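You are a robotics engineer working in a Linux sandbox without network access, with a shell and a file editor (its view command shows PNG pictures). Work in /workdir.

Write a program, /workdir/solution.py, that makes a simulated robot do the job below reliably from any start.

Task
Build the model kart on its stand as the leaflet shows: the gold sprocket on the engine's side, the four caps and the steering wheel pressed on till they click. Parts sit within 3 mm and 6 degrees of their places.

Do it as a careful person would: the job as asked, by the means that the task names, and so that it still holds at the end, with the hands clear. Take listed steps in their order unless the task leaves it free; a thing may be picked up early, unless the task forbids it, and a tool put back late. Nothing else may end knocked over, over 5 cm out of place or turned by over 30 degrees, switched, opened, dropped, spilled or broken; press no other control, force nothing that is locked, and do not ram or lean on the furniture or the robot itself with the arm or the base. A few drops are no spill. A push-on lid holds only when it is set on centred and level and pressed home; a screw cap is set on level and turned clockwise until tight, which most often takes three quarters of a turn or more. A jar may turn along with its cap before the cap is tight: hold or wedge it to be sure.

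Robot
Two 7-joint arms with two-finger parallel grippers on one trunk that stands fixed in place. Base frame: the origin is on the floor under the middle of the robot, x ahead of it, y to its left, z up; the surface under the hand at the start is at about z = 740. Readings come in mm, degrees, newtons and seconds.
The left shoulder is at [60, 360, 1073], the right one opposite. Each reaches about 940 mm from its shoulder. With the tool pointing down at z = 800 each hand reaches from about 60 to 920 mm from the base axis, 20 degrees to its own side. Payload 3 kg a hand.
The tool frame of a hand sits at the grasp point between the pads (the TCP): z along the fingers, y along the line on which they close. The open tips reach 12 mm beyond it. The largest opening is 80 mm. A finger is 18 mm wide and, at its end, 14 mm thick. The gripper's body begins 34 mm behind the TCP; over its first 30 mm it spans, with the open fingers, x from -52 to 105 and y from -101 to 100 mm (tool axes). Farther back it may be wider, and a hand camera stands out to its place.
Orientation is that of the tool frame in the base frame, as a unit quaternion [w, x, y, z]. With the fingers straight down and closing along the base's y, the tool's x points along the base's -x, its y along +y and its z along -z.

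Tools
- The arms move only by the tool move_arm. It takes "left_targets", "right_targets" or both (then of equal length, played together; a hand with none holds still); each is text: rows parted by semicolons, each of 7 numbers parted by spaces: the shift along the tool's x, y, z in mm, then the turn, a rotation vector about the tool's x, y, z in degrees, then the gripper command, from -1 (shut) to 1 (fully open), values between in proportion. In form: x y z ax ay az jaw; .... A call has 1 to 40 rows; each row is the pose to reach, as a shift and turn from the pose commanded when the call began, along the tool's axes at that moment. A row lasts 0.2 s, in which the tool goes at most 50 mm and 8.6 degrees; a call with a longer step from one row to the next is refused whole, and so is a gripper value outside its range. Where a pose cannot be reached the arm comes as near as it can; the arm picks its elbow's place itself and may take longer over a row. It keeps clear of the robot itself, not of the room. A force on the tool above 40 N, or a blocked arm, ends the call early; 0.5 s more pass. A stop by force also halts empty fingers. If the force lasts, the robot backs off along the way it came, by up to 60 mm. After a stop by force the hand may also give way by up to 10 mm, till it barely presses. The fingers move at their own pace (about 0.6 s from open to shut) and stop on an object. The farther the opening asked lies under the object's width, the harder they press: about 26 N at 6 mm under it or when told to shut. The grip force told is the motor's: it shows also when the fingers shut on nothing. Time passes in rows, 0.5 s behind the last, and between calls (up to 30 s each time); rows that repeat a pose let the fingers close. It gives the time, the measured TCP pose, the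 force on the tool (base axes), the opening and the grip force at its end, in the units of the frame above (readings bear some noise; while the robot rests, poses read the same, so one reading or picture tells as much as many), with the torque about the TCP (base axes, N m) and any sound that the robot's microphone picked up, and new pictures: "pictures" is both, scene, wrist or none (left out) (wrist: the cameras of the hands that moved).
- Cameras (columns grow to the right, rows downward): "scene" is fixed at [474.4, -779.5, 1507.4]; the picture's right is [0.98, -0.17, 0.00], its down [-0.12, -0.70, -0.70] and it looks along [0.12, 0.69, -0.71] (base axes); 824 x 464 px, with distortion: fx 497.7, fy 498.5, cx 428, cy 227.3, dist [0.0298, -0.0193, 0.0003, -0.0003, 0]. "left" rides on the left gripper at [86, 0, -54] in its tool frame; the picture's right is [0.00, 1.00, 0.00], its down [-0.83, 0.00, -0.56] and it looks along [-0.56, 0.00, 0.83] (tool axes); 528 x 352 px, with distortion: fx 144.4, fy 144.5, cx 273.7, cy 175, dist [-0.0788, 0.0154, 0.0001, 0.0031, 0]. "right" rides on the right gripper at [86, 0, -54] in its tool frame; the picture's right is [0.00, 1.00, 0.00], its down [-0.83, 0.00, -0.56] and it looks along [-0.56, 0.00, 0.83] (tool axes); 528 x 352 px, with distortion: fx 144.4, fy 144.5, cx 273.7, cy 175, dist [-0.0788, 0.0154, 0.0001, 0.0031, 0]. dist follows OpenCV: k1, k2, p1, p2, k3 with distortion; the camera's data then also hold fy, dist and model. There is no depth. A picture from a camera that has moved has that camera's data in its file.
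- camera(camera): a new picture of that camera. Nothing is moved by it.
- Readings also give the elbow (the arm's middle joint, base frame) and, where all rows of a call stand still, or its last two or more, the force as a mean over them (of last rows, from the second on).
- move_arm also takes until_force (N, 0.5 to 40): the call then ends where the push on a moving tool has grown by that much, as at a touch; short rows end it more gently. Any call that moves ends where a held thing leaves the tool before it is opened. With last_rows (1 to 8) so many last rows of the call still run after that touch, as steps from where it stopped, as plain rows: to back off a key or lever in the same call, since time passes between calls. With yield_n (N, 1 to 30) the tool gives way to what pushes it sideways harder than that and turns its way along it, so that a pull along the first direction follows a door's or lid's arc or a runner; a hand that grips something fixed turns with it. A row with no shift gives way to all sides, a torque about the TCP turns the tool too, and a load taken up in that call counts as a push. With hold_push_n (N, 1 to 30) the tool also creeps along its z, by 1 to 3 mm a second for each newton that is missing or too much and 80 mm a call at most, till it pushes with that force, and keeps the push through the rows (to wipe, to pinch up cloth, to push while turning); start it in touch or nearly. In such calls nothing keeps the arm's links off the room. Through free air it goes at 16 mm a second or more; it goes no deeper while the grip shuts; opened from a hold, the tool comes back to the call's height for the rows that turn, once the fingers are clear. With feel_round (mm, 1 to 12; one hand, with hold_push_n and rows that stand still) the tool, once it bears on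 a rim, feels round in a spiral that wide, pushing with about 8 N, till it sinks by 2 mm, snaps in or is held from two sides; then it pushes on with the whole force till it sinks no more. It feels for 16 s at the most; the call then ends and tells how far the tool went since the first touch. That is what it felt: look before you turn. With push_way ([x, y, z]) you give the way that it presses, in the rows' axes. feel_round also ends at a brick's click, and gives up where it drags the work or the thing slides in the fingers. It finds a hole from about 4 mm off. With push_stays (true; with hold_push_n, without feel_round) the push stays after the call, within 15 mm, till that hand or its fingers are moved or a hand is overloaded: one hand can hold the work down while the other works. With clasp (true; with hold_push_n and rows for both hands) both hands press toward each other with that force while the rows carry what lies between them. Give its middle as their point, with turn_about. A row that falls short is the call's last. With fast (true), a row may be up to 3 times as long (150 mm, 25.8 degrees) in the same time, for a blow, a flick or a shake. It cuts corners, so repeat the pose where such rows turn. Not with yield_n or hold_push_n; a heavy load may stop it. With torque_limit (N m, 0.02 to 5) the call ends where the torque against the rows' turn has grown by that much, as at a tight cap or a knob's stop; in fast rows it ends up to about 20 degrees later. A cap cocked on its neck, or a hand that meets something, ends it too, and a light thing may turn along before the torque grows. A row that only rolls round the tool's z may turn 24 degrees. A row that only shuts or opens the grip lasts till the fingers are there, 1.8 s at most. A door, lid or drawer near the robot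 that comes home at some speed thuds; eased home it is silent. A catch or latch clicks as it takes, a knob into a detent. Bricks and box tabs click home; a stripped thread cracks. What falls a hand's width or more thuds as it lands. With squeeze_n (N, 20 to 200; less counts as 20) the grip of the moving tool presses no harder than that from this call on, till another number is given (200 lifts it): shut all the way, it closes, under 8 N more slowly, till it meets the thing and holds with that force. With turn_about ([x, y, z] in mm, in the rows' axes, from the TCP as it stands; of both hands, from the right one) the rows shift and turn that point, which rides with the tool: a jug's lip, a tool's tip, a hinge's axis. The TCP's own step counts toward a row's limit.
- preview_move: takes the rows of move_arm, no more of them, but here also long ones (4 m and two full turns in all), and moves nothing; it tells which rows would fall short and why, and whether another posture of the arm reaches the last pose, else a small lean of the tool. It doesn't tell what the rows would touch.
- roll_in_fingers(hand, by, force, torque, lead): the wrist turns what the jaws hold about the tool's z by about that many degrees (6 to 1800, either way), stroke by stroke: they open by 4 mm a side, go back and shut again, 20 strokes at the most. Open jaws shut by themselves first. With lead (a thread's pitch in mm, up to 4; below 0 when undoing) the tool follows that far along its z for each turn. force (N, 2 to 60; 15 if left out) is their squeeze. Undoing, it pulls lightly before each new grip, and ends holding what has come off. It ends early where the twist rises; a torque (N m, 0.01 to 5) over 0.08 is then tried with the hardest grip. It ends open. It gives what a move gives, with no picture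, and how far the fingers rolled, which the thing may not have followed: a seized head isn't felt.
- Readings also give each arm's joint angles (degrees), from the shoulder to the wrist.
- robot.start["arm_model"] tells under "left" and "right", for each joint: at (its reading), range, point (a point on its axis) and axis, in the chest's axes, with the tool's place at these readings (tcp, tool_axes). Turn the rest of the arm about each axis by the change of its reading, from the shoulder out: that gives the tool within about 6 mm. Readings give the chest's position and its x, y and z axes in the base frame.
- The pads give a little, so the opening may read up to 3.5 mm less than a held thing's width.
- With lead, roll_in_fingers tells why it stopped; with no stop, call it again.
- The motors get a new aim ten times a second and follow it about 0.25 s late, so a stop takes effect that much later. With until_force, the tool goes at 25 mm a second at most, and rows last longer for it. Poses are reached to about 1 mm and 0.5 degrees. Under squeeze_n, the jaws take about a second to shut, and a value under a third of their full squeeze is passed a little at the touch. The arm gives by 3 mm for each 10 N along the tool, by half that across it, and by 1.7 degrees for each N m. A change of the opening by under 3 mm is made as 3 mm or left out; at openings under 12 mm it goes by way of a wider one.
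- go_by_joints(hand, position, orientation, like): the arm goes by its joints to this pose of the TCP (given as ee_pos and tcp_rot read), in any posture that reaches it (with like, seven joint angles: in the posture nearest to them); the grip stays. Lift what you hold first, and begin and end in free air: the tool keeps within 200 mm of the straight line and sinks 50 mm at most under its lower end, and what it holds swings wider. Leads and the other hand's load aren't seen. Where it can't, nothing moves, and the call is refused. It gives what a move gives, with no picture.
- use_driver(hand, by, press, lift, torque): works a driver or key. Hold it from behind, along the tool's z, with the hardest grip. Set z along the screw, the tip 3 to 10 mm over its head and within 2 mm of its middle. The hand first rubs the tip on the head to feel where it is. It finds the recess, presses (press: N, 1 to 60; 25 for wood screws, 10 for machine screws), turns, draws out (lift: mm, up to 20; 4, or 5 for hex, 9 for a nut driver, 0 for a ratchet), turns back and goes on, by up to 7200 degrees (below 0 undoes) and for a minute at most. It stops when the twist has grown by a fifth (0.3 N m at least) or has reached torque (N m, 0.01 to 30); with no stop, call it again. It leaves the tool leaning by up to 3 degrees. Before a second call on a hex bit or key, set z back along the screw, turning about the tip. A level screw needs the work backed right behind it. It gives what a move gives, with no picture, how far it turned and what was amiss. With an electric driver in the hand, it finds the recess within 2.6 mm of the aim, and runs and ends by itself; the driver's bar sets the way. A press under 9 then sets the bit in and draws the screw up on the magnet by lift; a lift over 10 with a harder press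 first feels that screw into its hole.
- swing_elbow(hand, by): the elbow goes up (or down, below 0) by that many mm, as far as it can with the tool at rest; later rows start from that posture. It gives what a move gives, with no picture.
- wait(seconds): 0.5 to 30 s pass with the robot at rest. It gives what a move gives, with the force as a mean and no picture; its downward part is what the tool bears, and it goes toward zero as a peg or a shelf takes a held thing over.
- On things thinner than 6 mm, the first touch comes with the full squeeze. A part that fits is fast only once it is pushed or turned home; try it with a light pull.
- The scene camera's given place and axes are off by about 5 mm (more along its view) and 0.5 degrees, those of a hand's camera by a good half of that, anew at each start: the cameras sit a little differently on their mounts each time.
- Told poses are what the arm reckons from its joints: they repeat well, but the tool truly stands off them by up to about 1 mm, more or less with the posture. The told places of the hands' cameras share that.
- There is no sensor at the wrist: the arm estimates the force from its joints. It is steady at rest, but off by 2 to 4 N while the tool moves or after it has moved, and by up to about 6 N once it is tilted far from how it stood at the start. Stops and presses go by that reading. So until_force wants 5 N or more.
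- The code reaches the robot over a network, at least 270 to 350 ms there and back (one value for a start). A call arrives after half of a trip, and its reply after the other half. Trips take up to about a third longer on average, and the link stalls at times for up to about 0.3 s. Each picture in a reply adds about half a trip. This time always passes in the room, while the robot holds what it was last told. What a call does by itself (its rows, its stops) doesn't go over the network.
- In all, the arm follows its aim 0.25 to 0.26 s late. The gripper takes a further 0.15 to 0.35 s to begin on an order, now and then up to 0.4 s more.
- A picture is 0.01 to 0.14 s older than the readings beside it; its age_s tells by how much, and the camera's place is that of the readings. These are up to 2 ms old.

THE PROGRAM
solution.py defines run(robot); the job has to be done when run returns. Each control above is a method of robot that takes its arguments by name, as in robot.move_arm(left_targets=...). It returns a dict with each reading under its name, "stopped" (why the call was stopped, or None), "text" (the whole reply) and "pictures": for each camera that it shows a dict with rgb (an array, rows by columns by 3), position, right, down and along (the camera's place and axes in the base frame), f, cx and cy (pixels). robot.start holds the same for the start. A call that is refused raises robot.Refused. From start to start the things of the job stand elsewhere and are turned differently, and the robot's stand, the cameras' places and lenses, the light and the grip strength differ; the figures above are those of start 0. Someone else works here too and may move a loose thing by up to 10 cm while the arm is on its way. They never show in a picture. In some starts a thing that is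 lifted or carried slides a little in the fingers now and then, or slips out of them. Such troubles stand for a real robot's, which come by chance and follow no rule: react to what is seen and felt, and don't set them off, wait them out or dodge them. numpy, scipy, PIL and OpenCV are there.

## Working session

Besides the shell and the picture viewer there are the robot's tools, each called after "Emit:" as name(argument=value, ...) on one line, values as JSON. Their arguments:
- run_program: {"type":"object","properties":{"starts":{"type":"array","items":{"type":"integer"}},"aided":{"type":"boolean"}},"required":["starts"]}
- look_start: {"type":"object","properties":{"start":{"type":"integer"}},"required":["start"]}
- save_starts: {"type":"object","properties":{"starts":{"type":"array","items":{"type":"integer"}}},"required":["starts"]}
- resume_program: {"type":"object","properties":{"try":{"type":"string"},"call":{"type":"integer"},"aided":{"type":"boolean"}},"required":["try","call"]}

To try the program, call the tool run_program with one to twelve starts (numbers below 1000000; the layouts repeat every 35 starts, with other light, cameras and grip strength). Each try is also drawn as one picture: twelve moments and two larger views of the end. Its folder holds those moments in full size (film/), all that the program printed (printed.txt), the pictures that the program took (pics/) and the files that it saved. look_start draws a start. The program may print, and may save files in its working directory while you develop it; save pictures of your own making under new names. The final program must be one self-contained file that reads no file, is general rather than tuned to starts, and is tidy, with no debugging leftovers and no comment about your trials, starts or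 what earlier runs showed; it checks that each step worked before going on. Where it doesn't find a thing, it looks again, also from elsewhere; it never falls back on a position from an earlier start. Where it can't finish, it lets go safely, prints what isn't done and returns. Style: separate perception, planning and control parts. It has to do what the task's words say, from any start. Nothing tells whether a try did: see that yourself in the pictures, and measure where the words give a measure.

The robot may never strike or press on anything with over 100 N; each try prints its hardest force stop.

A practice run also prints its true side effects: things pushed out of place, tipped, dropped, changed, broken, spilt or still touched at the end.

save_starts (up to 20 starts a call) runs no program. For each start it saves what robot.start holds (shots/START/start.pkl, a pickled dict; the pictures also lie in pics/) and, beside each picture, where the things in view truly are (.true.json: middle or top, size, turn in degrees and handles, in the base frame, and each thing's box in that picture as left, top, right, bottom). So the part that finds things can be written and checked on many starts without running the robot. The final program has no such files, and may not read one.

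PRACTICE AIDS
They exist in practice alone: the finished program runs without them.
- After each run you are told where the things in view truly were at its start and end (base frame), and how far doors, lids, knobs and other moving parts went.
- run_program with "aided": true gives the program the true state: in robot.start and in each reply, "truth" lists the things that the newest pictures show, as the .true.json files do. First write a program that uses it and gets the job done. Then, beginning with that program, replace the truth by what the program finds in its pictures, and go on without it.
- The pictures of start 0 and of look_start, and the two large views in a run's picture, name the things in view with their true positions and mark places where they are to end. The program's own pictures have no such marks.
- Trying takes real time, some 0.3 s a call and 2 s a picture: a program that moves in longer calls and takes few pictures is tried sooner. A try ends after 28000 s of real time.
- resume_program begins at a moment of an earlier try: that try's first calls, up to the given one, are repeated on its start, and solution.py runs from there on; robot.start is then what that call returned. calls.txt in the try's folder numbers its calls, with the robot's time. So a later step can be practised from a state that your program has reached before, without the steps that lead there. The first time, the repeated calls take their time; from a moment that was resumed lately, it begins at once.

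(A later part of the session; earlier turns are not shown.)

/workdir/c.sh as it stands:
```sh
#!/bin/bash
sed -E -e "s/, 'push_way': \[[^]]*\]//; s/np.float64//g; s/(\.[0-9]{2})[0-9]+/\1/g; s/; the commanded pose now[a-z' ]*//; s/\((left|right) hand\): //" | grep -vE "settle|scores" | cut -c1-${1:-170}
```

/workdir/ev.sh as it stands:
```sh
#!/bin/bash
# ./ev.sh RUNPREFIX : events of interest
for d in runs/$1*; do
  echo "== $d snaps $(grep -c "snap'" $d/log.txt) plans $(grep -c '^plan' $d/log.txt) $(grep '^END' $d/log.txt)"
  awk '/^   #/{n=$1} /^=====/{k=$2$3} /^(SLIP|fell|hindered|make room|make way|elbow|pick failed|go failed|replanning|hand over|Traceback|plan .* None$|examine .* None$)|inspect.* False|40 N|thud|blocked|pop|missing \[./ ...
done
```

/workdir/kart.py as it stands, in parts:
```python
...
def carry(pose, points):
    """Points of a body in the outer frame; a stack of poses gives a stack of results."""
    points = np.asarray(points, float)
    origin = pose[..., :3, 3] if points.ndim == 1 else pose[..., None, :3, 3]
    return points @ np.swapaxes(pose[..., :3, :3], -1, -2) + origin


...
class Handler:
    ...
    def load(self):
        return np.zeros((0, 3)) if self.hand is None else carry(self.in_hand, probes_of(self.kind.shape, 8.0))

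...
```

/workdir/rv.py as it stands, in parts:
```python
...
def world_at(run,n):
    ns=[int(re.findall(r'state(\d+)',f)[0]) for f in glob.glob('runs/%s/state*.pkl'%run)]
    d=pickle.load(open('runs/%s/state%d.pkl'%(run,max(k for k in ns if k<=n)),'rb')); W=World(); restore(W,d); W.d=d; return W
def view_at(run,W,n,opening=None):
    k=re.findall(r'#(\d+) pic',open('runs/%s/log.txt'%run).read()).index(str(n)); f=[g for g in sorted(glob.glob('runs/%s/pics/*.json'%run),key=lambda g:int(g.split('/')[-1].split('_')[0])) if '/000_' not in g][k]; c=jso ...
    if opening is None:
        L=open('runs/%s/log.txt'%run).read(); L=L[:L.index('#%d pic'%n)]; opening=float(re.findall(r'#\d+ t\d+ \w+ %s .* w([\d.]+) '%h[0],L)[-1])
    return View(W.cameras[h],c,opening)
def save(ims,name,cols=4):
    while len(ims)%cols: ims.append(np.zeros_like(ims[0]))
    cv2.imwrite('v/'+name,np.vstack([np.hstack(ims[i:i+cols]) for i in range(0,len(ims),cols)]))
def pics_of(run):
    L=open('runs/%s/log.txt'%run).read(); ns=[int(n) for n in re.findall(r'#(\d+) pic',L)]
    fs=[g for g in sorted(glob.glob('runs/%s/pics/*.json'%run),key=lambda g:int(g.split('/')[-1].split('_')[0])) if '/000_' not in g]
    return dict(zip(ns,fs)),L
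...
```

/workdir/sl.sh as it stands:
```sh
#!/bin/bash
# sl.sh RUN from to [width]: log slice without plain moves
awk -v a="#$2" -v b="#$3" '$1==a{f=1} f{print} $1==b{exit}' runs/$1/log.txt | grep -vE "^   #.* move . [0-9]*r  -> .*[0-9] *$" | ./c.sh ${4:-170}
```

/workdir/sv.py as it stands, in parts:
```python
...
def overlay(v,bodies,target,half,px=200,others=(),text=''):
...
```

Emit:
run_program(starts=[132,134,138,124,128,129,114,115,131], aided=true)

```text
start 132: the program ran to its end; ended at 1094 s after 553 calls; force stops 0; side effects: none; picture: runs/029_start132/film.png
truly, at the start (base frame, mm): kart rear axle middle [694.0, 124.0, 760.0], turned -3.0 degrees; kart front wheel middle [569.0, -230.0, 768.0], turned 36.0 degrees; side pod middle [306.0, 68.0, 761.0], turned -90.0 degrees; kart front wheel middle [500.0, -181.0, 768.0], turned -9.0 degrees; side pod middle [305.0, -108.0, 761.0], turned -90.0 degrees; kart seat middle [561.0, 277.0, 779.0], turned -90.0 degrees; kart engine middle [501.0, 305.0, 772.0], turned -119.0 degrees; kart radiator middle [469.0, 412.0, 765.0], turned 106.0 degrees; kart silencer middle [287.0, 337.0, 766.0], turned -84.0 degrees; steering column middle [456.0, -284.0, 776.0], turned -155.0 degrees; kart fuel tank middle [511.0, -264.0, 766.0], turned 144.0 degrees; number panel middle [400.0, -301.0, 777.0], turned -3.0 degrees; nose cone middle [431.0, -475.0, 756.0], turned 8.0 degrees; kart rear bumper middle [495.0, 365.0, 764.0], turned -90.0 degrees; axle cap middle [421.0, 424.0, 747.0], turned -138.0 degrees; kingpin cap middle [572.0, -160.0, 756.0], turned -22.0 degrees
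truly, at the end (base frame, mm): kart rear axle middle [445.0, 65.0, 781.0], turned 90.0 degrees; kart front wheel middle [383.0, -97.0, 779.0], turned 90.0 degrees; side pod middle [371.0, -13.0, 779.0], turned 90.0 degrees; kart front wheel middle [506.0, -97.0, 779.0], turned -90.0 degrees; side pod middle [519.0, -14.0, 779.0], turned -91.0 degrees; kart seat middle [445.0, 19.0, 797.0], turned -90.0 degrees; kart engine middle [405.0, 18.0, 790.0], turned -89.0 degrees; kart radiator middle [486.0, 17.0, 793.0], turned 90.0 degrees; kart silencer middle [446.0, 93.0, 784.0], turned 90.0 degrees; steering column middle [445.0, -36.0, 794.0], turned -91.0 degrees; kart fuel tank middle [445.0, -70.0, 784.0], turned -90.0 degrees; number panel middle [445.0, -103.0, 795.0], turned -90.0 degrees; nose cone middle [445.0, -141.0, 779.0], turned -90.0 degrees; kart rear bumper middle [445.0, 117.0, 782.0], turned -90.0 degrees; axle cap middle [399.0, 65.0, 792.0], turned 89.0 degrees; kingpin cap middle [493.0, -97.0, 793.0], turned 173.0 degrees
The kart is built.

start 134: the program ran to its end; ended at 1064 s after 545 calls; force stops 0; side effects: none; picture: runs/029_start134/film.png
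truly, at the start (base frame, mm): kart rear axle middle [643.0, 185.0, 770.0], turned -90.0 degrees; kart front wheel middle [700.0, -235.0, 769.0], turned -90.0 degrees; side pod middle [412.0, -11.0, 751.0], turned 92.0 degrees; kart front wheel middle [626.0, -252.0, 768.0], turned -30.0 degrees; side pod middle [559.0, -334.0, 761.0], turned -150.0 degrees; kart seat middle [807.0, 57.0, 764.0], turned -175.0 degrees; kart engine middle [600.0, 316.0, 772.0], turned -84.0 degrees; kart radiator middle [431.0, 393.0, 775.0], turned -166.0 degrees; kart silencer middle [535.0, 365.0, 766.0], turned -97.0 degrees; steering column middle [635.0, -315.0, 776.0], turned -90.0 degrees; kart fuel tank middle [736.0, -163.0, 766.0], turned 115.0 degrees; number panel middle [674.0, -185.0, 777.0], turned -153.0 degrees; nose cone middle [538.0, -464.0, 757.0], turned -139.0 degrees; kart rear bumper middle [688.0, 386.0, 764.0], turned -95.0 degrees; axle cap middle [526.0, 250.0, 756.0], turned -88.0 degrees; kingpin cap middle [706.0, -276.0, 756.0], turned 148.0 degrees
truly, at the end (base frame, mm): kart rear axle middle [596.0, 65.0, 781.0], turned -90.0 degrees; kart front wheel middle [533.0, -97.0, 779.0], turned 91.0 degrees; side pod middle [521.0, -14.0, 779.0], turned 90.0 degrees; kart front wheel middle [656.0, -97.0, 779.0], turned -90.0 degrees; side pod middle [668.0, -13.0, 779.0], turned -89.0 degrees; kart seat middle [595.0, 19.0, 797.0], turned -90.0 degrees; kart engine middle [555.0, 18.0, 790.0], turned -91.0 degrees; kart radiator middle [636.0, 17.0, 793.0], turned 91.0 degrees; kart silencer middle [595.0, 94.0, 784.0], turned 90.0 degrees; steering column middle [595.0, -37.0, 794.0], turned -90.0 degrees; kart fuel tank middle [595.0, -70.0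, 784.0], turned 90.0 degrees; number panel middle [594.0, -103.0, 795.0], turned -90.0 degrees; nose cone middle [594.0, -141.0, 779.0], turned -90.0 degrees; kart rear bumper middle [595.0, 117.0, 782.0], turned 90.0 degrees; axle cap middle [641.0, 64.0, 792.0], turned 90.0 degrees; kingpin cap middle [643.0, -97.0, 793.0], turned -19.0 degrees
The kart is built.

start 138: the program ran to its end; ended at 1570 s after 681 calls; force stops 1, the hardest at 40 N; side effects: none; picture: runs/029_start138/film.png
truly, at the start (base frame, mm): kart rear axle middle [918.0, 123.0, 760.0], turned 1.0 degrees; kart front wheel middle [816.0, -118.0, 768.0], turned 94.0 degrees; side pod middle [556.0, 118.0, 761.0], turned -90.0 degrees; kart front wheel middle [713.0, -185.0, 769.0], turned -90.0 degrees; side pod middle [555.0, -58.0, 761.0], turned -90.0 degrees; kart seat middle [813.0, 306.0, 779.0], turned -168.0 degrees; kart engine middle [738.0, 297.0, 772.0], turned 116.0 degrees; kart radiator middle [514.0, 219.0, 765.0], turned 75.0 degrees; kart silencer middle [709.0, 476.0, 748.0], turned 67.0 degrees; steering column middle [714.0, -241.0, 776.0], turned 68.0 degrees; kart fuel tank middle [799.0, -276.0, 766.0], turned 13.0 degrees; number panel middle [681.0, -300.0, 777.0], turned -56.0 degrees; nose cone middle [665.0, -418.0, 752.0], turned -70.0 degrees; kart rear bumper middle [745.0, 415.0, 764.0], turned -90.0 degrees; axle cap middle [768.0, 466.0, 747.0], turned -165.0 degrees; kingpin cap middle [793.0, -216.0, 756.0], turned 179.0 degrees
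truly, at the end (base frame, mm): kart rear axle middle [695.0, 114.0, 781.0], turned 90.0 degrees; kart front wheel middle [633.0, -47.0, 779.0], turned 90.0 degrees; side pod middle [621.0, 36.0, 779.0], turned 89.0 degrees; kart front wheel middle [756.0, -47.0, 779.0], turned -89.0 degrees; side pod middle [768.0, 37.0, 779.0], turned -90.0 degrees; kart seat middle [695.0, 69.0, 797.0], turned -90.0 degrees; kart engine middle [655.0, 68.0, 790.0], turned -90.0 degrees; kart radiator middle [736.0, 68.0, 793.0], turned -90.0 degrees; kart silencer middle [695.0, 143.0, 784.0], turned -90.0 degrees; steering column middle [695.0, 13.0, 794.0], turned -90.0 degrees; kart fuel tank middle [695.0, -19.0, 784.0], turned 90.0 degrees; number panel middle [695.0, -53.0, 795.0], turned -90.0 degrees; nose cone middle [695.0, -91.0, 779.0], turned -90.0 degrees; kart rear bumper middle [695.0, 167.0, 782.0], turned 90.0 degrees; axle cap middle [649.0, 114.0, 792.0], turned 88.0 degrees; kingpin cap middle [647.0, -47.0, 793.0], turned -78.0 degrees
The kart is built.

start 124: the program ran to its end; ended at 1010 s after 514 calls; force stops 0; side effects: none; picture: runs/029_start124/film.png
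truly, at the start (base frame, mm): kart rear axle middle [793.0, 85.0, 770.0], turned -90.0 degrees; kart front wheel middle [795.0, -285.0, 768.0], turned 8.0 degrees; side pod middle [605.0, -32.0, 761.0], turned -90.0 degrees; kart front wheel middle [772.0, -353.0, 768.0], turned -19.0 degrees; side pod middle [605.0, -208.0, 761.0], turned -90.0 degrees; kart seat middle [876.0, -30.0, 779.0], turned -130.0 degrees; kart engine middle [775.0, 141.0, 772.0], turned 112.0 degrees; kart radiator middle [779.0, 260.0, 775.0], turned -28.0 degrees; kart silencer middle [667.0, 159.0, 766.0], turned 101.0 degrees; steering column middle [815.0, -437.0, 776.0], turned 132.0 degrees; kart fuel tank middle [874.0, -422.0, 766.0], turned 41.0 degrees; number panel middle [676.0, -445.0, 777.0], turned -77.0 degrees; nose cone middle [854.0, -558.0, 758.0], turned 46.0 degrees; kart rear bumper middle [643.0, 264.0, 764.0], turned 90.0 degrees; axle cap middle [676.0, 206.0, 756.0], turned -109.0 degrees; kingpin cap middle [724.0, -384.0, 756.0], turned 130.0 degrees
truly, at the end (base frame, mm): kart rear axle middle [745.0, -36.0, 781.0], turned -90.0 degrees; kart front wheel middle [684.0, -197.0, 779.0], turned 90.0 degrees; side pod middle [672.0, -113.0, 779.0], turned 90.0 degrees; kart front wheel middle [807.0, -197.0, 779.0], turned -90.0 degrees; side pod middle [819.0, -113.0, 779.0], turned -90.0 degrees; kart seat middle [745.0, -80.0, 797.0], turned -90.0 degrees; kart engine middle [705.0, -82.0, 790.0], turned -89.0 degrees; kart radiator middle [786.0, -83.0, 793.0], turned 90.0 degrees; kart silencer middle [745.0, -7.0, 784.0], turned 91.0 degrees; steering column middle [746.0, -137.0, 794.0], turned -90.0 degrees; kart fuel tank middle [746.0,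 -170.0, 784.0], turned 90.0 degrees; number panel middle [746.0, -204.0, 795.0], turned -90.0 degrees; nose cone middle [746.0, -241.0, 779.0], turned -90.0 degrees; kart rear bumper middle [745.0, 17.0, 782.0], turned -90.0 degrees; axle cap middle [699.0, -36.0, 792.0], turned -90.0 degrees; kingpin cap middle [793.0, -197.0, 793.0], turned -50.0 degrees
The kart is built.

start 128: the program ran to its end; ended at 1084 s after 526 calls; force stops 0; side effects: none; picture: runs/029_start128/film.png
truly, at the start (base frame, mm): kart rear axle middle [593.0, 285.0, 770.0], turned -90.0 degrees; kart front wheel middle [678.0, -151.0, 768.0], turned -75.0 degrees; side pod middle [406.0, 168.0, 761.0], turned -90.0 degrees; kart front wheel middle [575.0, -139.0, 768.0], turned -81.0 degrees; side pod middle [406.0, -8.0, 761.0], turned -90.0 degrees; kart seat middle [661.0, 377.0, 779.0], turned -90.0 degrees; kart engine middle [606.0, 385.0, 772.0], turned -66.0 degrees; kart radiator middle [425.0, 544.0, 753.0], turned -166.0 degrees; kart silencer middle [431.0, 441.0, 766.0], turned -150.0 degrees; steering column middle [597.0, -285.0, 776.0], turned 52.0 degrees; kart fuel tank middle [539.0, -188.0, 766.0], turned 73.0 degrees; number panel middle [493.0, -242.0, 777.0], turned 177.0 degrees; nose cone middle [550.0, -367.0, 752.0], turned -107.0 degrees; kart rear bumper middle [692.0, 446.0, 764.0], turned 94.0 degrees; axle cap middle [363.0, 263.0, 747.0], turned 105.0 degrees; kingpin cap middle [686.0, -233.0, 756.0], turned -128.0 degrees
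truly, at the end (base frame, mm): kart rear axle middle [545.0, 166.0, 781.0], turned -90.0 degrees; kart front wheel middle [606.0, 4.0, 779.0], turned -90.0 degrees; side pod middle [471.0, 87.0, 779.0], turned 90.0 degrees; kart front wheel middle [483.0, 4.0, 779.0], turned 90.0 degrees; side pod middle [619.0, 87.0, 779.0], turned -91.0 degrees; kart seat middle [545.0, 120.0, 797.0], turned -90.0 degrees; kart engine middle [505.0, 120.0, 790.0], turned -90.0 degrees; kart radiator middle [586.0, 118.0, 793.0], turned -90.0 degrees; kart silencer middle [545.0, 194.0, 784.0], turned -90.0 degrees; steering column middle [545.0, 64.0, 794.0], turned -91.0 degrees; kart fuel tank middle [545.0, 31.0, 784.0], turned 90.0 degrees; number panel middle [545.0, -2.0, 795.0], turned -90.0 degrees; nose cone middle [545.0, -40.0, 779.0], turned -90.0 degrees; kart rear bumper middle [546.0, 218.0, 782.0], turned 90.0 degrees; axle cap middle [591.0, 165.0, 792.0], turned -90.0 degrees; kingpin cap middle [593.0, 4.0, 793.0], turned -69.0 degrees
The kart is built.

start 129: the program ran to its end; ended at 1030 s after 527 calls; force stops 0; side effects: none; picture: runs/029_start129/film.png
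truly, at the start (base frame, mm): kart rear axle middle [743.0, 185.0, 770.0], turned -90.0 degrees; kart front wheel middle [788.0, -262.0, 768.0], turned -134.0 degrees; side pod middle [556.0, 68.0, 761.0], turned -90.0 degrees; kart front wheel middle [713.0, -235.0, 769.0], turned -90.0 degrees; side pod middle [555.0, -108.0, 761.0], turned -90.0 degrees; kart seat middle [856.0, -55.0, 779.0], turned 112.0 degrees; kart engine middle [704.0, 301.0, 772.0], turned -118.0 degrees; kart radiator middle [564.0, 399.0, 775.0], turned 117.0 degrees; kart silencer middle [659.0, 276.0, 766.0], turned 0.0 degrees; steering column middle [711.0, -347.0, 776.0], turned -23.0 degrees; kart fuel tank middle [820.0, -171.0, 766.0], turned -18.0 degrees; number panel middle [662.0, -292.0, 777.0], turned -16.0 degrees; nose cone middle [788.0, -421.0, 761.0], turned 160.0 degrees; kart rear bumper middle [745.0, 365.0, 764.0], turned -90.0 degrees; axle cap middle [563.0, 268.0, 756.0], turned 24.0 degrees; kingpin cap middle [629.0, -228.0, 756.0], turned -90.0 degrees
truly, at the end (base frame, mm): kart rear axle middle [695.0, 65.0, 781.0], turned -90.0 degrees; kart front wheel middle [634.0, -96.0, 779.0], turned 90.0 degrees; side pod middle [622.0, -13.0, 779.0], turned 90.0 degrees; kart front wheel middle [757.0, -96.0, 779.0], turned -89.0 degrees; side pod middle [769.0, -13.0, 779.0], turned -90.0 degrees; kart seat middle [696.0, 20.0, 797.0], turned -90.0 degrees; kart engine middle [655.0, 18.0, 790.0], turned -89.0 degrees; kart radiator middle [736.0, 18.0, 793.0], turned 90.0 degrees; kart silencer middle [695.0, 94.0, 784.0], turned 90.0 degrees; steering column middle [695.0, -37.0, 794.0], turned -90.0 degrees; kart fuel tank middle [696.0, -70.0,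 784.0], turned 90.0 degrees; number panel middle [696.0, -103.0, 795.0], turned -90.0 degrees; nose cone middle [696.0, -141.0, 779.0], turned -90.0 degrees; kart rear bumper middle [695.0, 118.0, 782.0], turned -90.0 degrees; axle cap middle [741.0, 65.0, 792.0], turned 90.0 degrees; kingpin cap middle [648.0, -96.0, 793.0], turned 105.0 degrees
The kart is built.

start 114: the program ran to its end; ended at 1278 s after 624 calls; force stops 0; side effects: none; picture: runs/029_start114/film.png
truly, at the start (base frame, mm): kart rear axle middle [593.0, 85.0, 770.0], turned -90.0 degrees; kart front wheel middle [650.0, -335.0, 769.0], turned -90.0 degrees; side pod middle [405.0, -32.0, 761.0], turned -90.0 degrees; kart front wheel middle [563.0, -335.0, 769.0], turned -90.0 degrees; side pod middle [405.0, -208.0, 761.0], turned -90.0 degrees; kart seat middle [691.0, 20.0, 779.0], turned 157.0 degrees; kart engine middle [551.0, 199.0, 772.0], turned -69.0 degrees; kart radiator middle [392.0, 162.0, 775.0], turned -4.0 degrees; kart silencer middle [509.0, 176.0, 766.0], turned 0.0 degrees; steering column middle [593.0, -449.0, 776.0], turned 95.0 degrees; kart fuel tank middle [646.0, -417.0, 766.0], turned 52.0 degrees; number panel middle [495.0, -452.0, 777.0], turned 178.0 degrees; nose cone middle [540.0, -564.0, 752.0], turned -96.0 degrees; kart rear bumper middle [553.0, 257.0, 764.0], turned -91.0 degrees; axle cap middle [362.0, -117.0, 747.0], turned -57.0 degrees; kingpin cap middle [643.0, -253.0, 756.0], turned -74.0 degrees
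truly, at the end (base frame, mm): kart rear axle middle [545.0, -35.0, 781.0], turned 90.0 degrees; kart front wheel middle [483.0, -196.0, 779.0], turned 90.0 degrees; side pod middle [472.0, -113.0, 779.0], turned 90.0 degrees; kart front wheel middle [607.0, -196.0, 779.0], turned -90.0 degrees; side pod middle [619.0, -113.0, 779.0], turned -90.0 degrees; kart seat middle [545.0, -80.0, 797.0], turned -90.0 degrees; kart engine middle [505.0, -81.0, 790.0], turned -90.0 degrees; kart radiator middle [586.0, -81.0, 793.0], turned -90.0 degrees; kart silencer middle [545.0, -5.0, 784.0], turned 90.0 degrees; steering column middle [545.0, -136.0, 794.0], turned -90.0 degrees; kart fuel tank middle [545.0, -169.0, 784.0], turned 90.0 degrees; number panel middle [545.0, -202.0, 795.0], turned -90.0 degrees; nose cone middle [545.0, -241.0, 779.0], turned -90.0 degrees; kart rear bumper middle [544.0, 18.0, 782.0], turned 90.0 degrees; axle cap middle [499.0, -35.0, 792.0], turned 91.0 degrees; kingpin cap middle [593.0, -196.0, 793.0], turned 105.0 degrees
The kart is built.

start 115: the program ran to its end; ended at 1081 s after 549 calls; force stops 0; side effects: none; picture: runs/029_start115/film.png
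truly, at the start (base frame, mm): kart rear axle middle [666.0, 215.0, 770.0], turned 0.0 degrees; kart front wheel middle [632.0, -209.0, 768.0], turned 90.0 degrees; side pod middle [406.0, 118.0, 761.0], turned -90.0 degrees; kart front wheel middle [563.0, -185.0, 769.0], turned -90.0 degrees; side pod middle [405.0, -58.0, 761.0], turned -90.0 degrees; kart seat middle [753.0, 333.0, 769.0], turned 28.0 degrees; kart engine middle [542.0, 324.0, 772.0], turned 72.0 degrees; kart radiator middle [763.0, 418.0, 747.0], turned -12.0 degrees; kart silencer middle [390.0, 423.0, 766.0], turned 107.0 degrees; steering column middle [585.0, -265.0, 776.0], turned -90.0 degrees; kart fuel tank middle [653.0, -148.0, 766.0], turned -66.0 degrees; number panel middle [483.0, -296.0, 777.0], turned 44.0 degrees; nose cone middle [631.0, -414.0, 757.0], turned -33.0 degrees; kart rear bumper middle [588.0, 444.0, 764.0], turned 86.0 degrees; axle cap middle [397.0, 322.0, 756.0], turned 53.0 degrees; kingpin cap middle [531.0, -277.0, 756.0], turned 129.0 degrees
truly, at the end (base frame, mm): kart rear axle middle [546.0, 115.0, 781.0], turned -90.0 degrees; kart front wheel middle [483.0, -46.0, 779.0], turned 89.0 degrees; side pod middle [471.0, 37.0, 779.0], turned 90.0 degrees; kart front wheel middle [606.0, -46.0, 779.0], turned -90.0 degrees; side pod middle [618.0, 37.0, 779.0], turned -90.0 degrees; kart seat middle [545.0, 70.0, 797.0], turned -90.0 degrees; kart engine middle [505.0, 69.0, 790.0], turned -91.0 degrees; kart radiator middle [586.0, 68.0, 793.0], turned -90.0 degrees; kart silencer middle [545.0, 144.0, 784.0], turned 90.0 degrees; steering column middle [544.0, 14.0, 794.0], turned -90.0 degrees; kart fuel tank middle [545.0, -19.0, 784.0],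 turned -91.0 degrees; number panel middle [545.0, -52.0, 795.0], turned -90.0 degrees; nose cone middle [544.0, -91.0, 779.0], turned -90.0 degrees; kart rear bumper middle [545.0, 168.0, 782.0], turned 90.0 degrees; axle cap middle [499.0, 115.0, 792.0], turned 90.0 degrees; kingpin cap middle [593.0, -46.0, 793.0], turned -52.0 degrees
The kart is built.

start 131: the program ran to its end; ended at 1094 s after 549 calls; force stops 0; side effects: none; picture: runs/029_start131/film.png
truly, at the start (base frame, mm): kart rear axle middle [738.0, 22.0, 770.0], turned 163.0 degrees; kart front wheel middle [724.0, -198.0, 768.0], turned -114.0 degrees; side pod middle [456.0, 68.0, 761.0], turned -90.0 degrees; kart front wheel middle [626.0, -214.0, 768.0], turned 97.0 degrees; side pod middle [455.0, -108.0, 761.0], turned -90.0 degrees; kart seat middle [775.0, 256.0, 776.0], turned -21.0 degrees; kart engine middle [606.0, 256.0, 772.0], turned 84.0 degrees; kart radiator middle [699.0, 440.0, 747.0], turned 117.0 degrees; kart silencer middle [553.0, 303.0, 766.0], turned -87.0 degrees; steering column middle [654.0, -327.0, 776.0], turned -122.0 degrees; kart fuel tank middle [729.0, -299.0, 766.0], turned 57.0 degrees; number panel middle [543.0, -345.0, 777.0], turned 21.0 degrees; nose cone middle [581.0, -452.0, 759.0], turned -27.0 degrees; kart rear bumper middle [716.0, 338.0, 764.0], turned 93.0 degrees; axle cap middle [434.0, 345.0, 756.0], turned 121.0 degrees; kingpin cap middle [520.0, -299.0, 756.0], turned 34.0 degrees
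truly, at the end (base frame, mm): kart rear axle middle [594.0, 64.0, 781.0], turned -90.0 degrees; kart front wheel middle [657.0, -97.0, 779.0], turned -90.0 degrees; side pod middle [522.0, -14.0, 779.0], turned 90.0 degrees; kart front wheel middle [533.0, -97.0, 779.0], turned 90.0 degrees; side pod middle [668.0, -13.0, 779.0], turned -90.0 degrees; kart seat middle [595.0, 19.0, 797.0], turned -90.0 degrees; kart engine middle [555.0, 18.0, 790.0], turned -90.0 degrees; kart radiator middle [635.0, 17.0, 793.0], turned 90.0 degrees; kart silencer middle [595.0, 93.0, 784.0], turned -90.0 degrees; steering column middle [595.0, -37.0, 794.0], turned -90.0 degrees; kart fuel tank middle [595.0, -70.0, 784.0], turned 90.0 degrees; number panel middle [595.0, -104.0, 795.0], turned -89.0 degrees; nose cone middle [595.0, -141.0, 779.0], turned -90.0 degrees; kart rear bumper middle [594.0, 117.0, 782.0], turned 90.0 degrees; axle cap middle [641.0, 64.0, 792.0], turned -90.0 degrees; kingpin cap middle [547.0, -97.0, 793.0], turned -23.0 degrees
The kart is built.
```

```bash
cd /workdir; ./ev.sh 029 100 16 | grep -vE "elbow|fueltank inspect|missing \[\]|make way\? [a-z ]*[0-4]\.[0-9]$"; ls runs/029_start114/film; cat > endpics.py <<'E'
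# python endpics.py PREFIX : last close views of the kart of each run, warped
from rv import *
import sys
ims=[]
for d in sorted(glob.glob('runs/%s*'%sys.argv[1])):
    run=d[5:]; P,L=pics_of(run); W=world_at(run,10**6); ns=sorted(P)[-4:]
    V=[view_at(run,W,n,80.0) for n in ns]; c=carry(W.chassis,[0,0,15]); v=min(V,key=lambda v:np.linalg.norm(v.eye[:2]-carry(W.chassis,[-60,0,0])[:2]))
    ims.append(overlay(v,[],carry(W.chassis,[-50,0,20]),110,400,text=run))
save(ims,'a.png',5 if len(ims)>4 else 4)
E
python endpics.py 029
```

```text
== runs/029_start114 snaps 5 plans 26 END real 1481 cpu 139
#85 rearaxle replanning 3.19 1.59
#131 axlecap regrasp l F 2.3
#175 axlecap regrasp l F 4.1
== runs/029_start115 snaps 5 plans 21 END real 1307 cpu 114
#252 radiator regrasp l F 5.0
#274 radiator regrasp l F 4.7
#365 silencer go failed right (245.84, 49.80) [118.4  36.1 -63.2 130.   89.7  42.7 118.9]
#391 steeringcolumn go failed right (119.27, 0.13) [ 119.5  -47.9 -107.   135.   -65.9   51.3  -30.7
== runs/029_start124 snaps 5 plans 19 END real 1255 cpu 102
#66 rearaxle make way? seat None
#281 radiator inspect radiator 1 [-0.3 0.1 0.8 | -3.2 0.1 -0.6] 0.24 False
#444 rearbumper go failed left (118.71, 0.31) [ 116.2  -57.5 -109.9  121.8  -69.2   58.2 -133.8]
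== runs/029_start128 snaps 5 plans 20 END real 1286 cpu 111
#241 radiator examine radiator None
#316 silencer go failed left (118.72, 0.23) [  96.3  -25.7 -117.6  144.5  -46.9   31.9  -11.5]
#388 nosecone regrasp r F 8.9
== runs/029_start129 snaps 5 plans 20 END real 1256 cpu 103
#130 frontwheel make way? kingpin cap None
#239 seat regrasp r F 3.8
#246 seat SLIP
#521 sidepod inspect side pod 4 [-0.2 2.3 -2.2 | -2.3 1.9 0.8] 1.11 False
== runs/029_start131 snaps 5 plans 21 END real 1309 cpu 113
#235 seat SLIP
#236 seat SLIP
#236 seat fell
#272 radiator regrasp l F 4.8
== runs/029_start132 snaps 5 plans 20 END real 1349 cpu 110
#69 rearaxle go failed left (118.30, 0.23) [-133.5  -57.4  138.8   80.6   41.2   57.4  -33.9]
#416 nosecone SLIP
#416 nosecone fell
#464 numberpanel go failed right (205.50, 86.72) [ 100.3  -42.8 -102.7  151.4  -55.3   53.3 -129.2]
== runs/029_start134 snaps 5 plans 21 END real 1301 cpu 108
#228 seat regrasp l F 3.3
#441 numberpanel SLIP
#441 numberpanel fell
== runs/029_start138 snaps 5 plans 24 END real 1828 cpu 166
#72 rearaxle regrasp l F 5.5
#135 axlecap plan axle cap None
#135 axlecap make room silencer
#177 axlecap l 12r {'hold_push_n': 30} 40 N
#217 frontwheel replanning 2.66 7.20
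#328 engine SLIP
#535 nosecone regrasp r F 8.4
00_0s.png
01_36s.png
02_73s.png
03_142s.png
04_200s.png
05_283s.png
06_445s.png
07_628s.png
08_816s.png
09_959s.png
10_1122s.png
11_1278s.png
```

View /workdir/v/a.png

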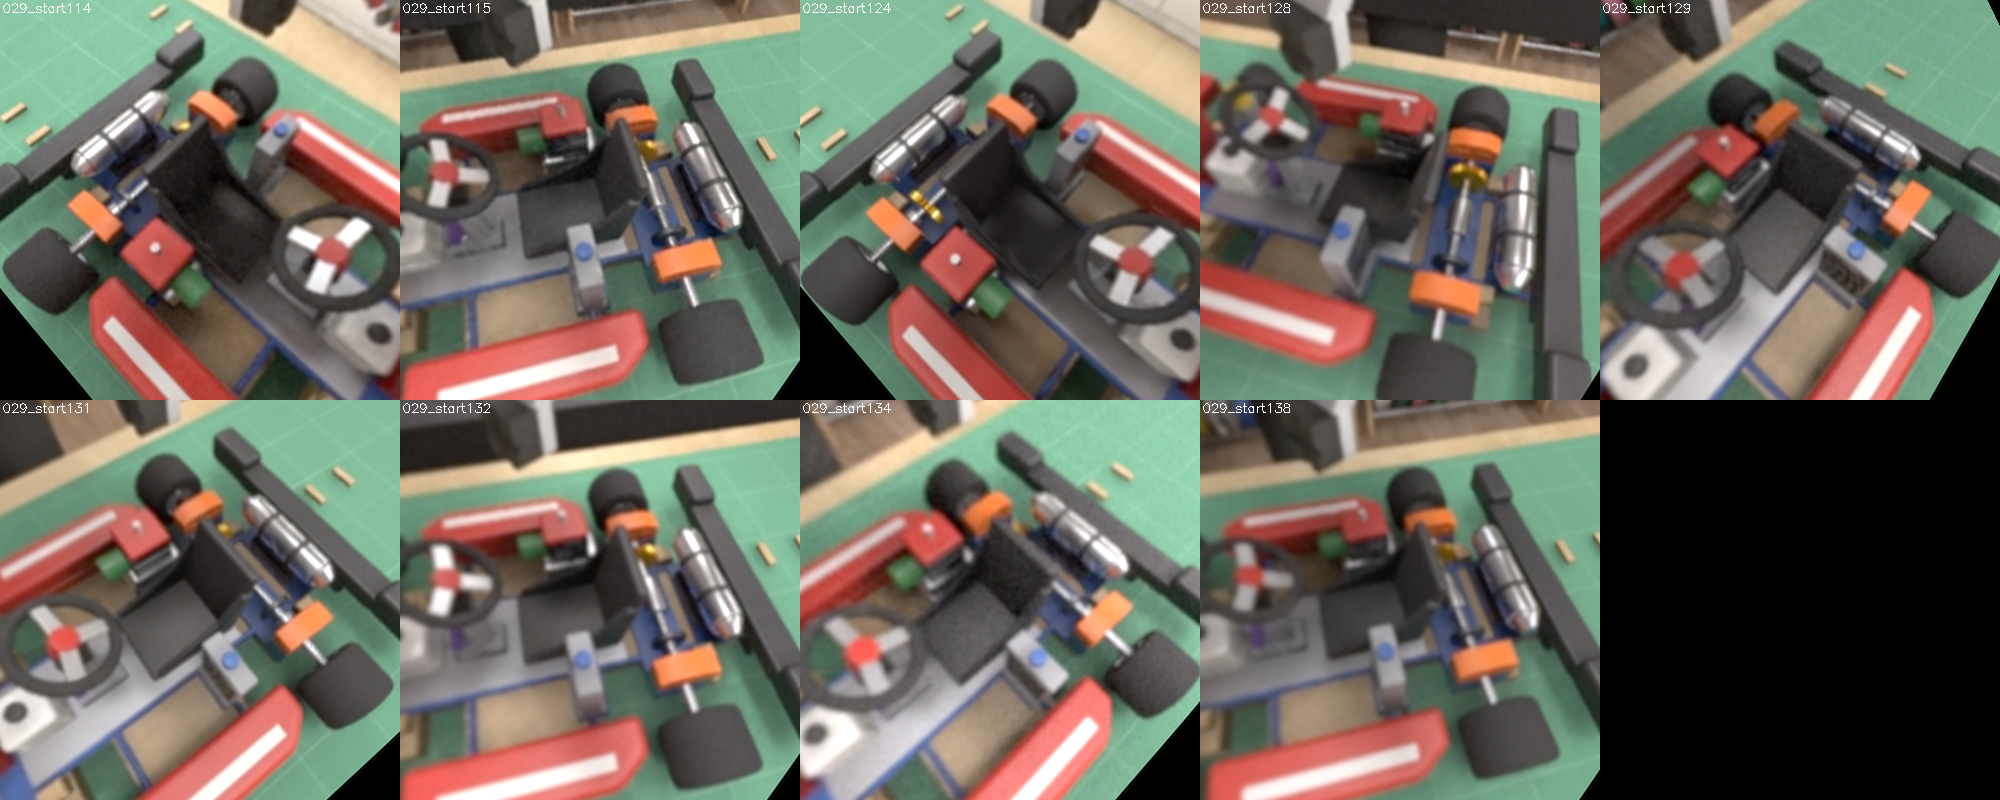

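```bash
cd /workdir && export OMP_NUM_THREADS=1 OPENBLAS_NUM_THREADS=1; grep "^survey" runs/029_start114/log.txt | cut -c1-300; ./sl.sh 029_start114 66 130 200 | grep -v settle | grep -v "^   #[0-9]* pic" | cut -c1-200; grep -n "def rear_axle" -A14 src/20_kit.py
```

```text
survey [545.1 -115.8 768.1 | 0.1 0.2 -90.0] [('nose cone', 0.98, 36), ('engine', 0.79, 0), ('silencer', 0.93, 0)] missing []
mounts [86.3 0.1 -54.3 | -26.8 -26.8 87.0] [86.2 -0.0 -54.7 | -26.8 -26.8 87.1] [-0.35 -0.43  0.06] [-0.01  0.84  0.16]
survey [545.1 -115.8 768.1 | 0.1 0.2 -90.0] [('nose cone', 0.98, 36), ('engine', 0.79, 0), ('silencer', 0.93, 0)] missing []
== checkpoint 66 fitted 0 real 139 cpu 26 MB 402
===== rear axle
make way? side pod 1.3
make way? seat 0.8
examine rear axle (1.25, array([0.7, 0.1]), 'at 590.9 83.2 770.4 yaw -90 tilt 0 TRUE  axle [ 2.1  1.8 -0.4] yaw -90.0 tilt 0')
plan rear axle ('left', True, False, 1.5, 12.16, 26.16, 19.16, '[590.9 83.2 773.8 | -180.0 0.2 0.4]', '[-0.0 0.0 -3.4 | 0.0 0.0 90.0]')
confirm [0.7 0.0 -0.0 | -1.9 0.2 1.0] 0.19 [0.0 0.1 0.3 | 0.4 -0.0 -0.0] 0.4 at 590.9 83.2 770.1 yaw 90 tilt 179 TRUE  axle [ 2.1  1.8 -0.1] yaw -90.0 tilt 0
make way? side pod 1.3
make way? seat 0.8
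elbow left [  27.   33.    0.  116.    0.   31. -153.] [ -29.   60.   61.  110.  -67.   56. -114.] [352.2, 440.1, 1196.2]
   #74 t147 swin l 1r {'hand': 'left', 'by': 300} -> [591.5, 83.3, 799.5] F[-1.0, 0.4, -0.4] w26.2  {'left hand out of reach, approached as far as the arm can': 'row 1'}
      now [  16.   34.   11.  115.  -11.   32. -145.] [289.0, 276.9, 1290.9]
examine rear axle (1.17, array([4.2, 0.4]), 'at 594.7 84.9 770.4 yaw -90 tilt 0 TRUE  axle [-1.7  0.1 -0.4] yaw -90.0 tilt 0')
plan rear axle ('left', True, False, 1.5, 12.16, 26.16, 19.16, '[594.6 84.9 773.8 | 0.1 179.8 -0.0]', '[0.0 0.0 3.4 | 127.3 -127.3 -0.0]')
confirm [0.5 -0.5 -1.8 | -0.6 -0.1 -0.9] 0.22 [-0.1 -0.1 -0.4 | 0.5 -0.0 -0.1] 0.37 at 594.6 85.0 770.0 yaw -90 tilt 1 TRUE  axle [-1.6 -0.   0. ] yaw -90.0 tilt 0
   #81 t162 move l 8r {'until_force': 7.0} -> [595.2, 85.3, 773.7] F[-1.1, -1.5, 1.6] w25.7  
reach True [-0.3 -0.2 -0.4 | -0.2 0.3 -0.2]
grip 11.8 12.16
   #83 t165 move l 5r {'until_force': 14.0} -> [594.7, 85.8, 788.7] F[-1.1, -1.4, 0.1] w11.8  
in hand [2.6 -0.7 0.2 | 0.4 1.5 0.0] 1.16 at 591.7 84.5 809.1 yaw -90 tilt 1 TRUE  axle [ 1.3  1.5 -0.1] yaw -90.0 tilt 2
replanning 3.19 1.59
   #86 t169 move l 3r {'until_force': 14.0} -> [595.0, 85.8, 818.9] F[-0.3, -1.5, -0.4] w11.8  
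   #88 t175 move l 7r {'until_force': 7.0} -> [635.9, 142.6, 779.5] F[-0.1, -0.8, -0.3] w11.8  
   #89 t177 move l 8r {'until_force': 7.0} -> [637.0, 142.6, 774.6] F[1.3, 0.2, 1.3] w11.8  
make way? side pod 1.3
make way? seat 0.8
examine rear axle (1.33, array([3. , 0.9]), 'at 636.8 141.8 770.3 yaw -30 tilt 0 TRUE  axle [ 0.2 -1.8 -0.3] yaw -30.0 tilt 0')
examine rear axle (0.95, array([0.4, 0.2]), 'at 637.1 141.6 770.3 yaw -30 tilt 0 TRUE  axle [-0.1 -1.6 -0.3] yaw -30.0 tilt 0')
plan rear axle ('left', True, False, 1.5, 12.16, 26.16, 19.16, '[637.1 141.6 773.7 | -89.8 155.8 0.2]', '[0.0 0.0 3.4 | 127.3 -127.3 -0.0]')
confirm [1.0 -3.3 -0.9 | -0.8 0.2 -0.2] 0.62 [0.2 -0.1 -0.1 | 0.3 0.0 0.1] 0.32 at 637.2 141.4 770.2 yaw -30 tilt 0 TRUE  axle [-0.2 -1.4 -0.2] yaw -30.0 tilt 0
make way? side pod 1.3
make way? seat 0.8
examine rear axle (1.37, array([160.2,   0.2]), 'at 717.0 280.4 770.8 yaw -30 tilt 0')
examine rear axle (1.18, array([164.2, 179.7]), 'at 636.6 137.2 770.8 yaw 150 tilt 0 TRUE  axle [ 0.4  2.8 -0.8] yaw -30.0 tilt 0')
plan rear axle ('left', True, False, 1.5, 12.16, 26.16, 19.16, '[636.6 137.2 774.2 | 155.6 90.5 -0.0]', '[0.0 0.0 3.4 | 127.3 -127.3 -0.0]')
confirm [1.0 -0.9 -0.3 | -2.0 0.3 -1.5] 0.18 [0.4 -0.2 -0.1 | -0.1 0.0 -0.6] 0.13 at 636.4 137.6 770.7 yaw 150 tilt 0 TRUE  axle [ 0.6  2.4 -0.7] yaw -30.0 tilt 0
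   #112 t239 move l 8r {'until_force': 7.0} -> [637.3, 138.3, 774.5] F[-0.1, -0.5, 0.3] w25.9  
reach True [0.6 0.4 -0.5 | 0.1 0.0 -0.3]
grip 11.8 12.16
   #114 t242 move l 5r {'until_force': 14.0} -> [637.1, 138.4, 789.6] F[-0.3, -0.9, -0.6] w11.8  
in hand [0.3 -0.4 0.8 | 0.0 0.7 -0.5] 0.37 at 635.1 137.9 809.7 yaw 150 tilt 1 TRUE  axle [1.9 1.1 0.3] yaw -30.0 tilt 4 other 0.56 at 640.1 144.8 783.9 yaw 149 tilt 19
in hand [0.2 -0.3 0.4 | 0.0 0.3 0.2] 0.36 at 545.2 -35.6 815.3 yaw -90 tilt 1 TRUE  axle [-1.2  1.6  0.7] yaw 90.0 tilt 4
   #119 t252 move l 6r {'until_force': 10.5} -> [545.0, -34.1, 802.6] F[0.6, 0.0, -1.1] w11.8  
in hand [0.3 -0.4 0.6 | -0.0 0.4 0.2] 0.31 at 544.5 -35.5 797.3 yaw -90 tilt 1 TRUE  axle [-0.5  1.5  0.7] yaw 90.0 tilt 5
chassis [1.8 -2.0 -0.7 | -0.4 -0.1 0.0] 0.58 3507
aim [-1.2 1.2 16.6 | -0.1 -0.0 -0.0]
   #121 t254 move l 2r {'until_force': 7.0} -> [544.1, -35.4, 800.2] F[0.1, -0.4, -0.8] w11.8  
   #122 t257 move l 22r {'until_force': 7.0} -> [544.0, -35.8, 791.0] F[0.2, -0.9, 0.4] w11.8 row 13 TOUCH
down [0.4 0.4 5.4]
   #123 t262 move l 3r {'hold_push_n': 8, 'feel_round': 4} -> [546.3, -34.9, 784.6] F[-0.3, -1.1, 0.8] w11.8 row 3 it sank and bears again, or is held from two sides; {'the left tool went since the fi
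   #124 t264 move l 7r {'until_force': 7.0} -> [546.8, -35.4, 784.6] F[-0.3, -1.0, 0.3] w11.8 row 5 TOUCH
down [ 0.1  3.3 -1. ]
inspect rear axle 1 [-0.0 1.3 -0.4 | -0.1 1.9 -0.1] 0.71 True at 544.4 -36.6 780.3 yaw -90 tilt 2 TRUE  axle [1.6 1.6 0.7] yaw 90.0 tilt 11
== checkpoint 127 fitted 1 real 320 cpu 49 MB 402
===== axle cap
9:def rear_axle():
10-    tyre = [(66.3, 17), (67.5, 19), (71, 20), (89.3, 20), (93, 19), (94.2, 17)]
11-    return [rod(STEEL, "y", [(-66, 2.9), (66, 2.9)], sides=16),
12-            rod(STEEL, "y", [(-11, 6.2), (11, 6.2)], sides=16),
13-            rod(GOLD, "y", [(-30.1, 11.9), (-26.2, 11.9)]),
14-            rod(BLACK, "y", [(26.2, 9.7), (29, 9.7)]),
15-            *mirrored("y", rod(STEEL, "y", [(34.5, 5.6), (38.6, 5.6)], sides=16),
16-                      rod(BLACK, "y", tyre, sides=32),
17-                      rod(STEEL, "y", [(66.1, 11), (94.5, 11)]))]
18-
19-
20-def axle_cap():
21-    return [box(ORANGE, 15, 6, (0, 6.5)),
22-            prism(ORANGE, "y", 6, [(-14, 7.3), (14, 7.3), (-14, 9.2), (14, 9.2), (-7, 12), (7, 12)], 1)]
23-
```

```bash
cd /workdir && export OMP_NUM_THREADS=1 OPENBLAS_NUM_THREADS=1; cat > errs.py <<'E'
import re,glob,sys,numpy as np,pickle
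from kart import *
for d in sorted(sum((glob.glob('runs/%s*'%a) for a in sys.argv[1:]),[])):
    E={'l':[],'r':[]}; h=None
    for l in open(d+'/log.txt'):
        m=re.match(r'   #\d+ pic (.)',l)
        if m: h=m[1]
        m=re.match(r'examine (?!axle cap|kingpin).*TRUE.*?\[([-0-9. ]+)\]',l)
        if m: E[h].append(list(map(float,m[1].split())))
    n=min(int(re.findall(r'state(\d+)',f)[0]) for f in glob.glob(d+'/state*.pkl')); D=pickle.load(open(d+'/state%d.pkl'%n,'rb'))
    print(d[5:].replace('start',''),*('%s mean %s sd %s'%(h,np.median(e,0).round(1),np.std(e,0).round(1)) for h,e in E.items()))
E
python errs.py 028 029 | sed 's/  */ /g'; cat > t.py <<'E'
from rv import *
run='029_start114'; W=world_at(run,66); P,L=pics_of(run); print([n for n in P if 95<n<116]); print({h:c.offset.round(2) for h,c in W.cameras.items()})
ims=[np.ascontiguousarray(view_at(run,W,n).image.clip(0,255).astype(np.uint8)[...,::-1]) for n in [n for n in P if 100<n<117]]
save(ims,'a.png',3)
E
python t.py
```

```text
028_100 l mean [ 1.1 0.1 -0.3] sd [0.3 0.5 1.2] r mean [-0.7 -0.1 0. ] sd [1.3 0.8 0.6]
028_101 l mean [0.3 0.9 0.5] sd [0.1 0.4 1.3] r mean [ 0.6 -0.6 1.1] sd [0.3 0.3 0.6]
028_102 l mean [-0.1 0.7 -0.6] sd [0.5 0.4 1.3] r mean [ 0.9 -0.3 0.8] sd [0.2 0.1 0.6]
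028_103 l mean [ 1.2 0.4 -0.6] sd [0.5 0.6 1. ] r mean [-0. -1. 0.6] sd [0.4 0.3 0.6]
028_95 l mean [ 0.5 -0. -2. ] sd [0.2 0.3 1.3] r mean [-0.3 -1.6 -1.2] sd [0.3 0.3 0.4]
028_96 l mean [ 1. -1.3 0.3] sd [0.6 0.7 1.4] r mean [-1.1 -0.1 0.8] sd [0.3 0.3 0.4]
028_97 l mean [-1.5 -0.7 -0.2] sd [0.2 0.6 1.2] r mean [ 0.1 0.8 -0.3] sd [0.4 0.2 0.4]
028_98 l mean [ 0. -0.4 0.5] sd [0.3 0.4 1.3] r mean [-1.1 0.7 0. ] sd [0.5 0.5 0.5]
028_99 l mean [ 0.8 0.4 -0.5] sd [0.3 0.5 1.5] r mean [-0.6 -0.2 0.4] sd [0.4 0.3 0.6]
029_114 l mean [ 0.4 -0.1 -0.8] sd [1.6 1.5 1.1] r mean [ 0.1 -0.2 -0.9] sd [0.3 0.2 0.7]
029_115 l mean [-0.8 -1. -0.8] sd [0.7 0.5 1.1] r mean [-0.6 1.1 0.9] sd [0.7 0.6 0.3]
029_124 l mean [-1.4 -0.7 -0.9] sd [0.4 0.5 1.9] r mean [0.5 0.6 0.7] sd [0.4 0.4 0.4]
029_128 l mean [ 0.6 -0.2 -0.6] sd [0.3 0.8 1.4] r mean [-0.3 1.1 0.6] sd [0.4 1.3 2. ]
029_129 l mean [-0.6 0.8 -0.4] sd [0.3 0.5 1.2] r mean [1.2 0.4 0.5] sd [0.7 0.4 0.5]
029_131 l mean [ 0.2 1. -1. ] sd [0.6 1.1 1.4] r mean [ 0.4 -1. -0.7] sd [0.3 0.3 0.3]
029_132 l mean [ 0.3 -0.3 -1.1] sd [0.4 0.4 1.2] r mean [-1.1 0.9 0.8] sd [0.5 0.3 0.6]
029_134 l mean [-0.7 -0.4 1. ] sd [0.3 0.5 1.3] r mean [0.2 0.9 1.1] sd [0.3 0.3 0.5]
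029_138 l mean [-0.8 0.1 0.6] sd [0.4 0.4 1.5] r mean [ 0.2 1.3 -0.6] sd [0.3 0.3 0.5]
[97, 99, 101, 103, 105, 107, 109, 111]
{'left': array([ 0.62,  0.41, -0.17,  0.37,  0.33, -0.04]), 'right': array([-0.76,  1.51,  1.96, -0.2 , -0.17, -0.06])}
```

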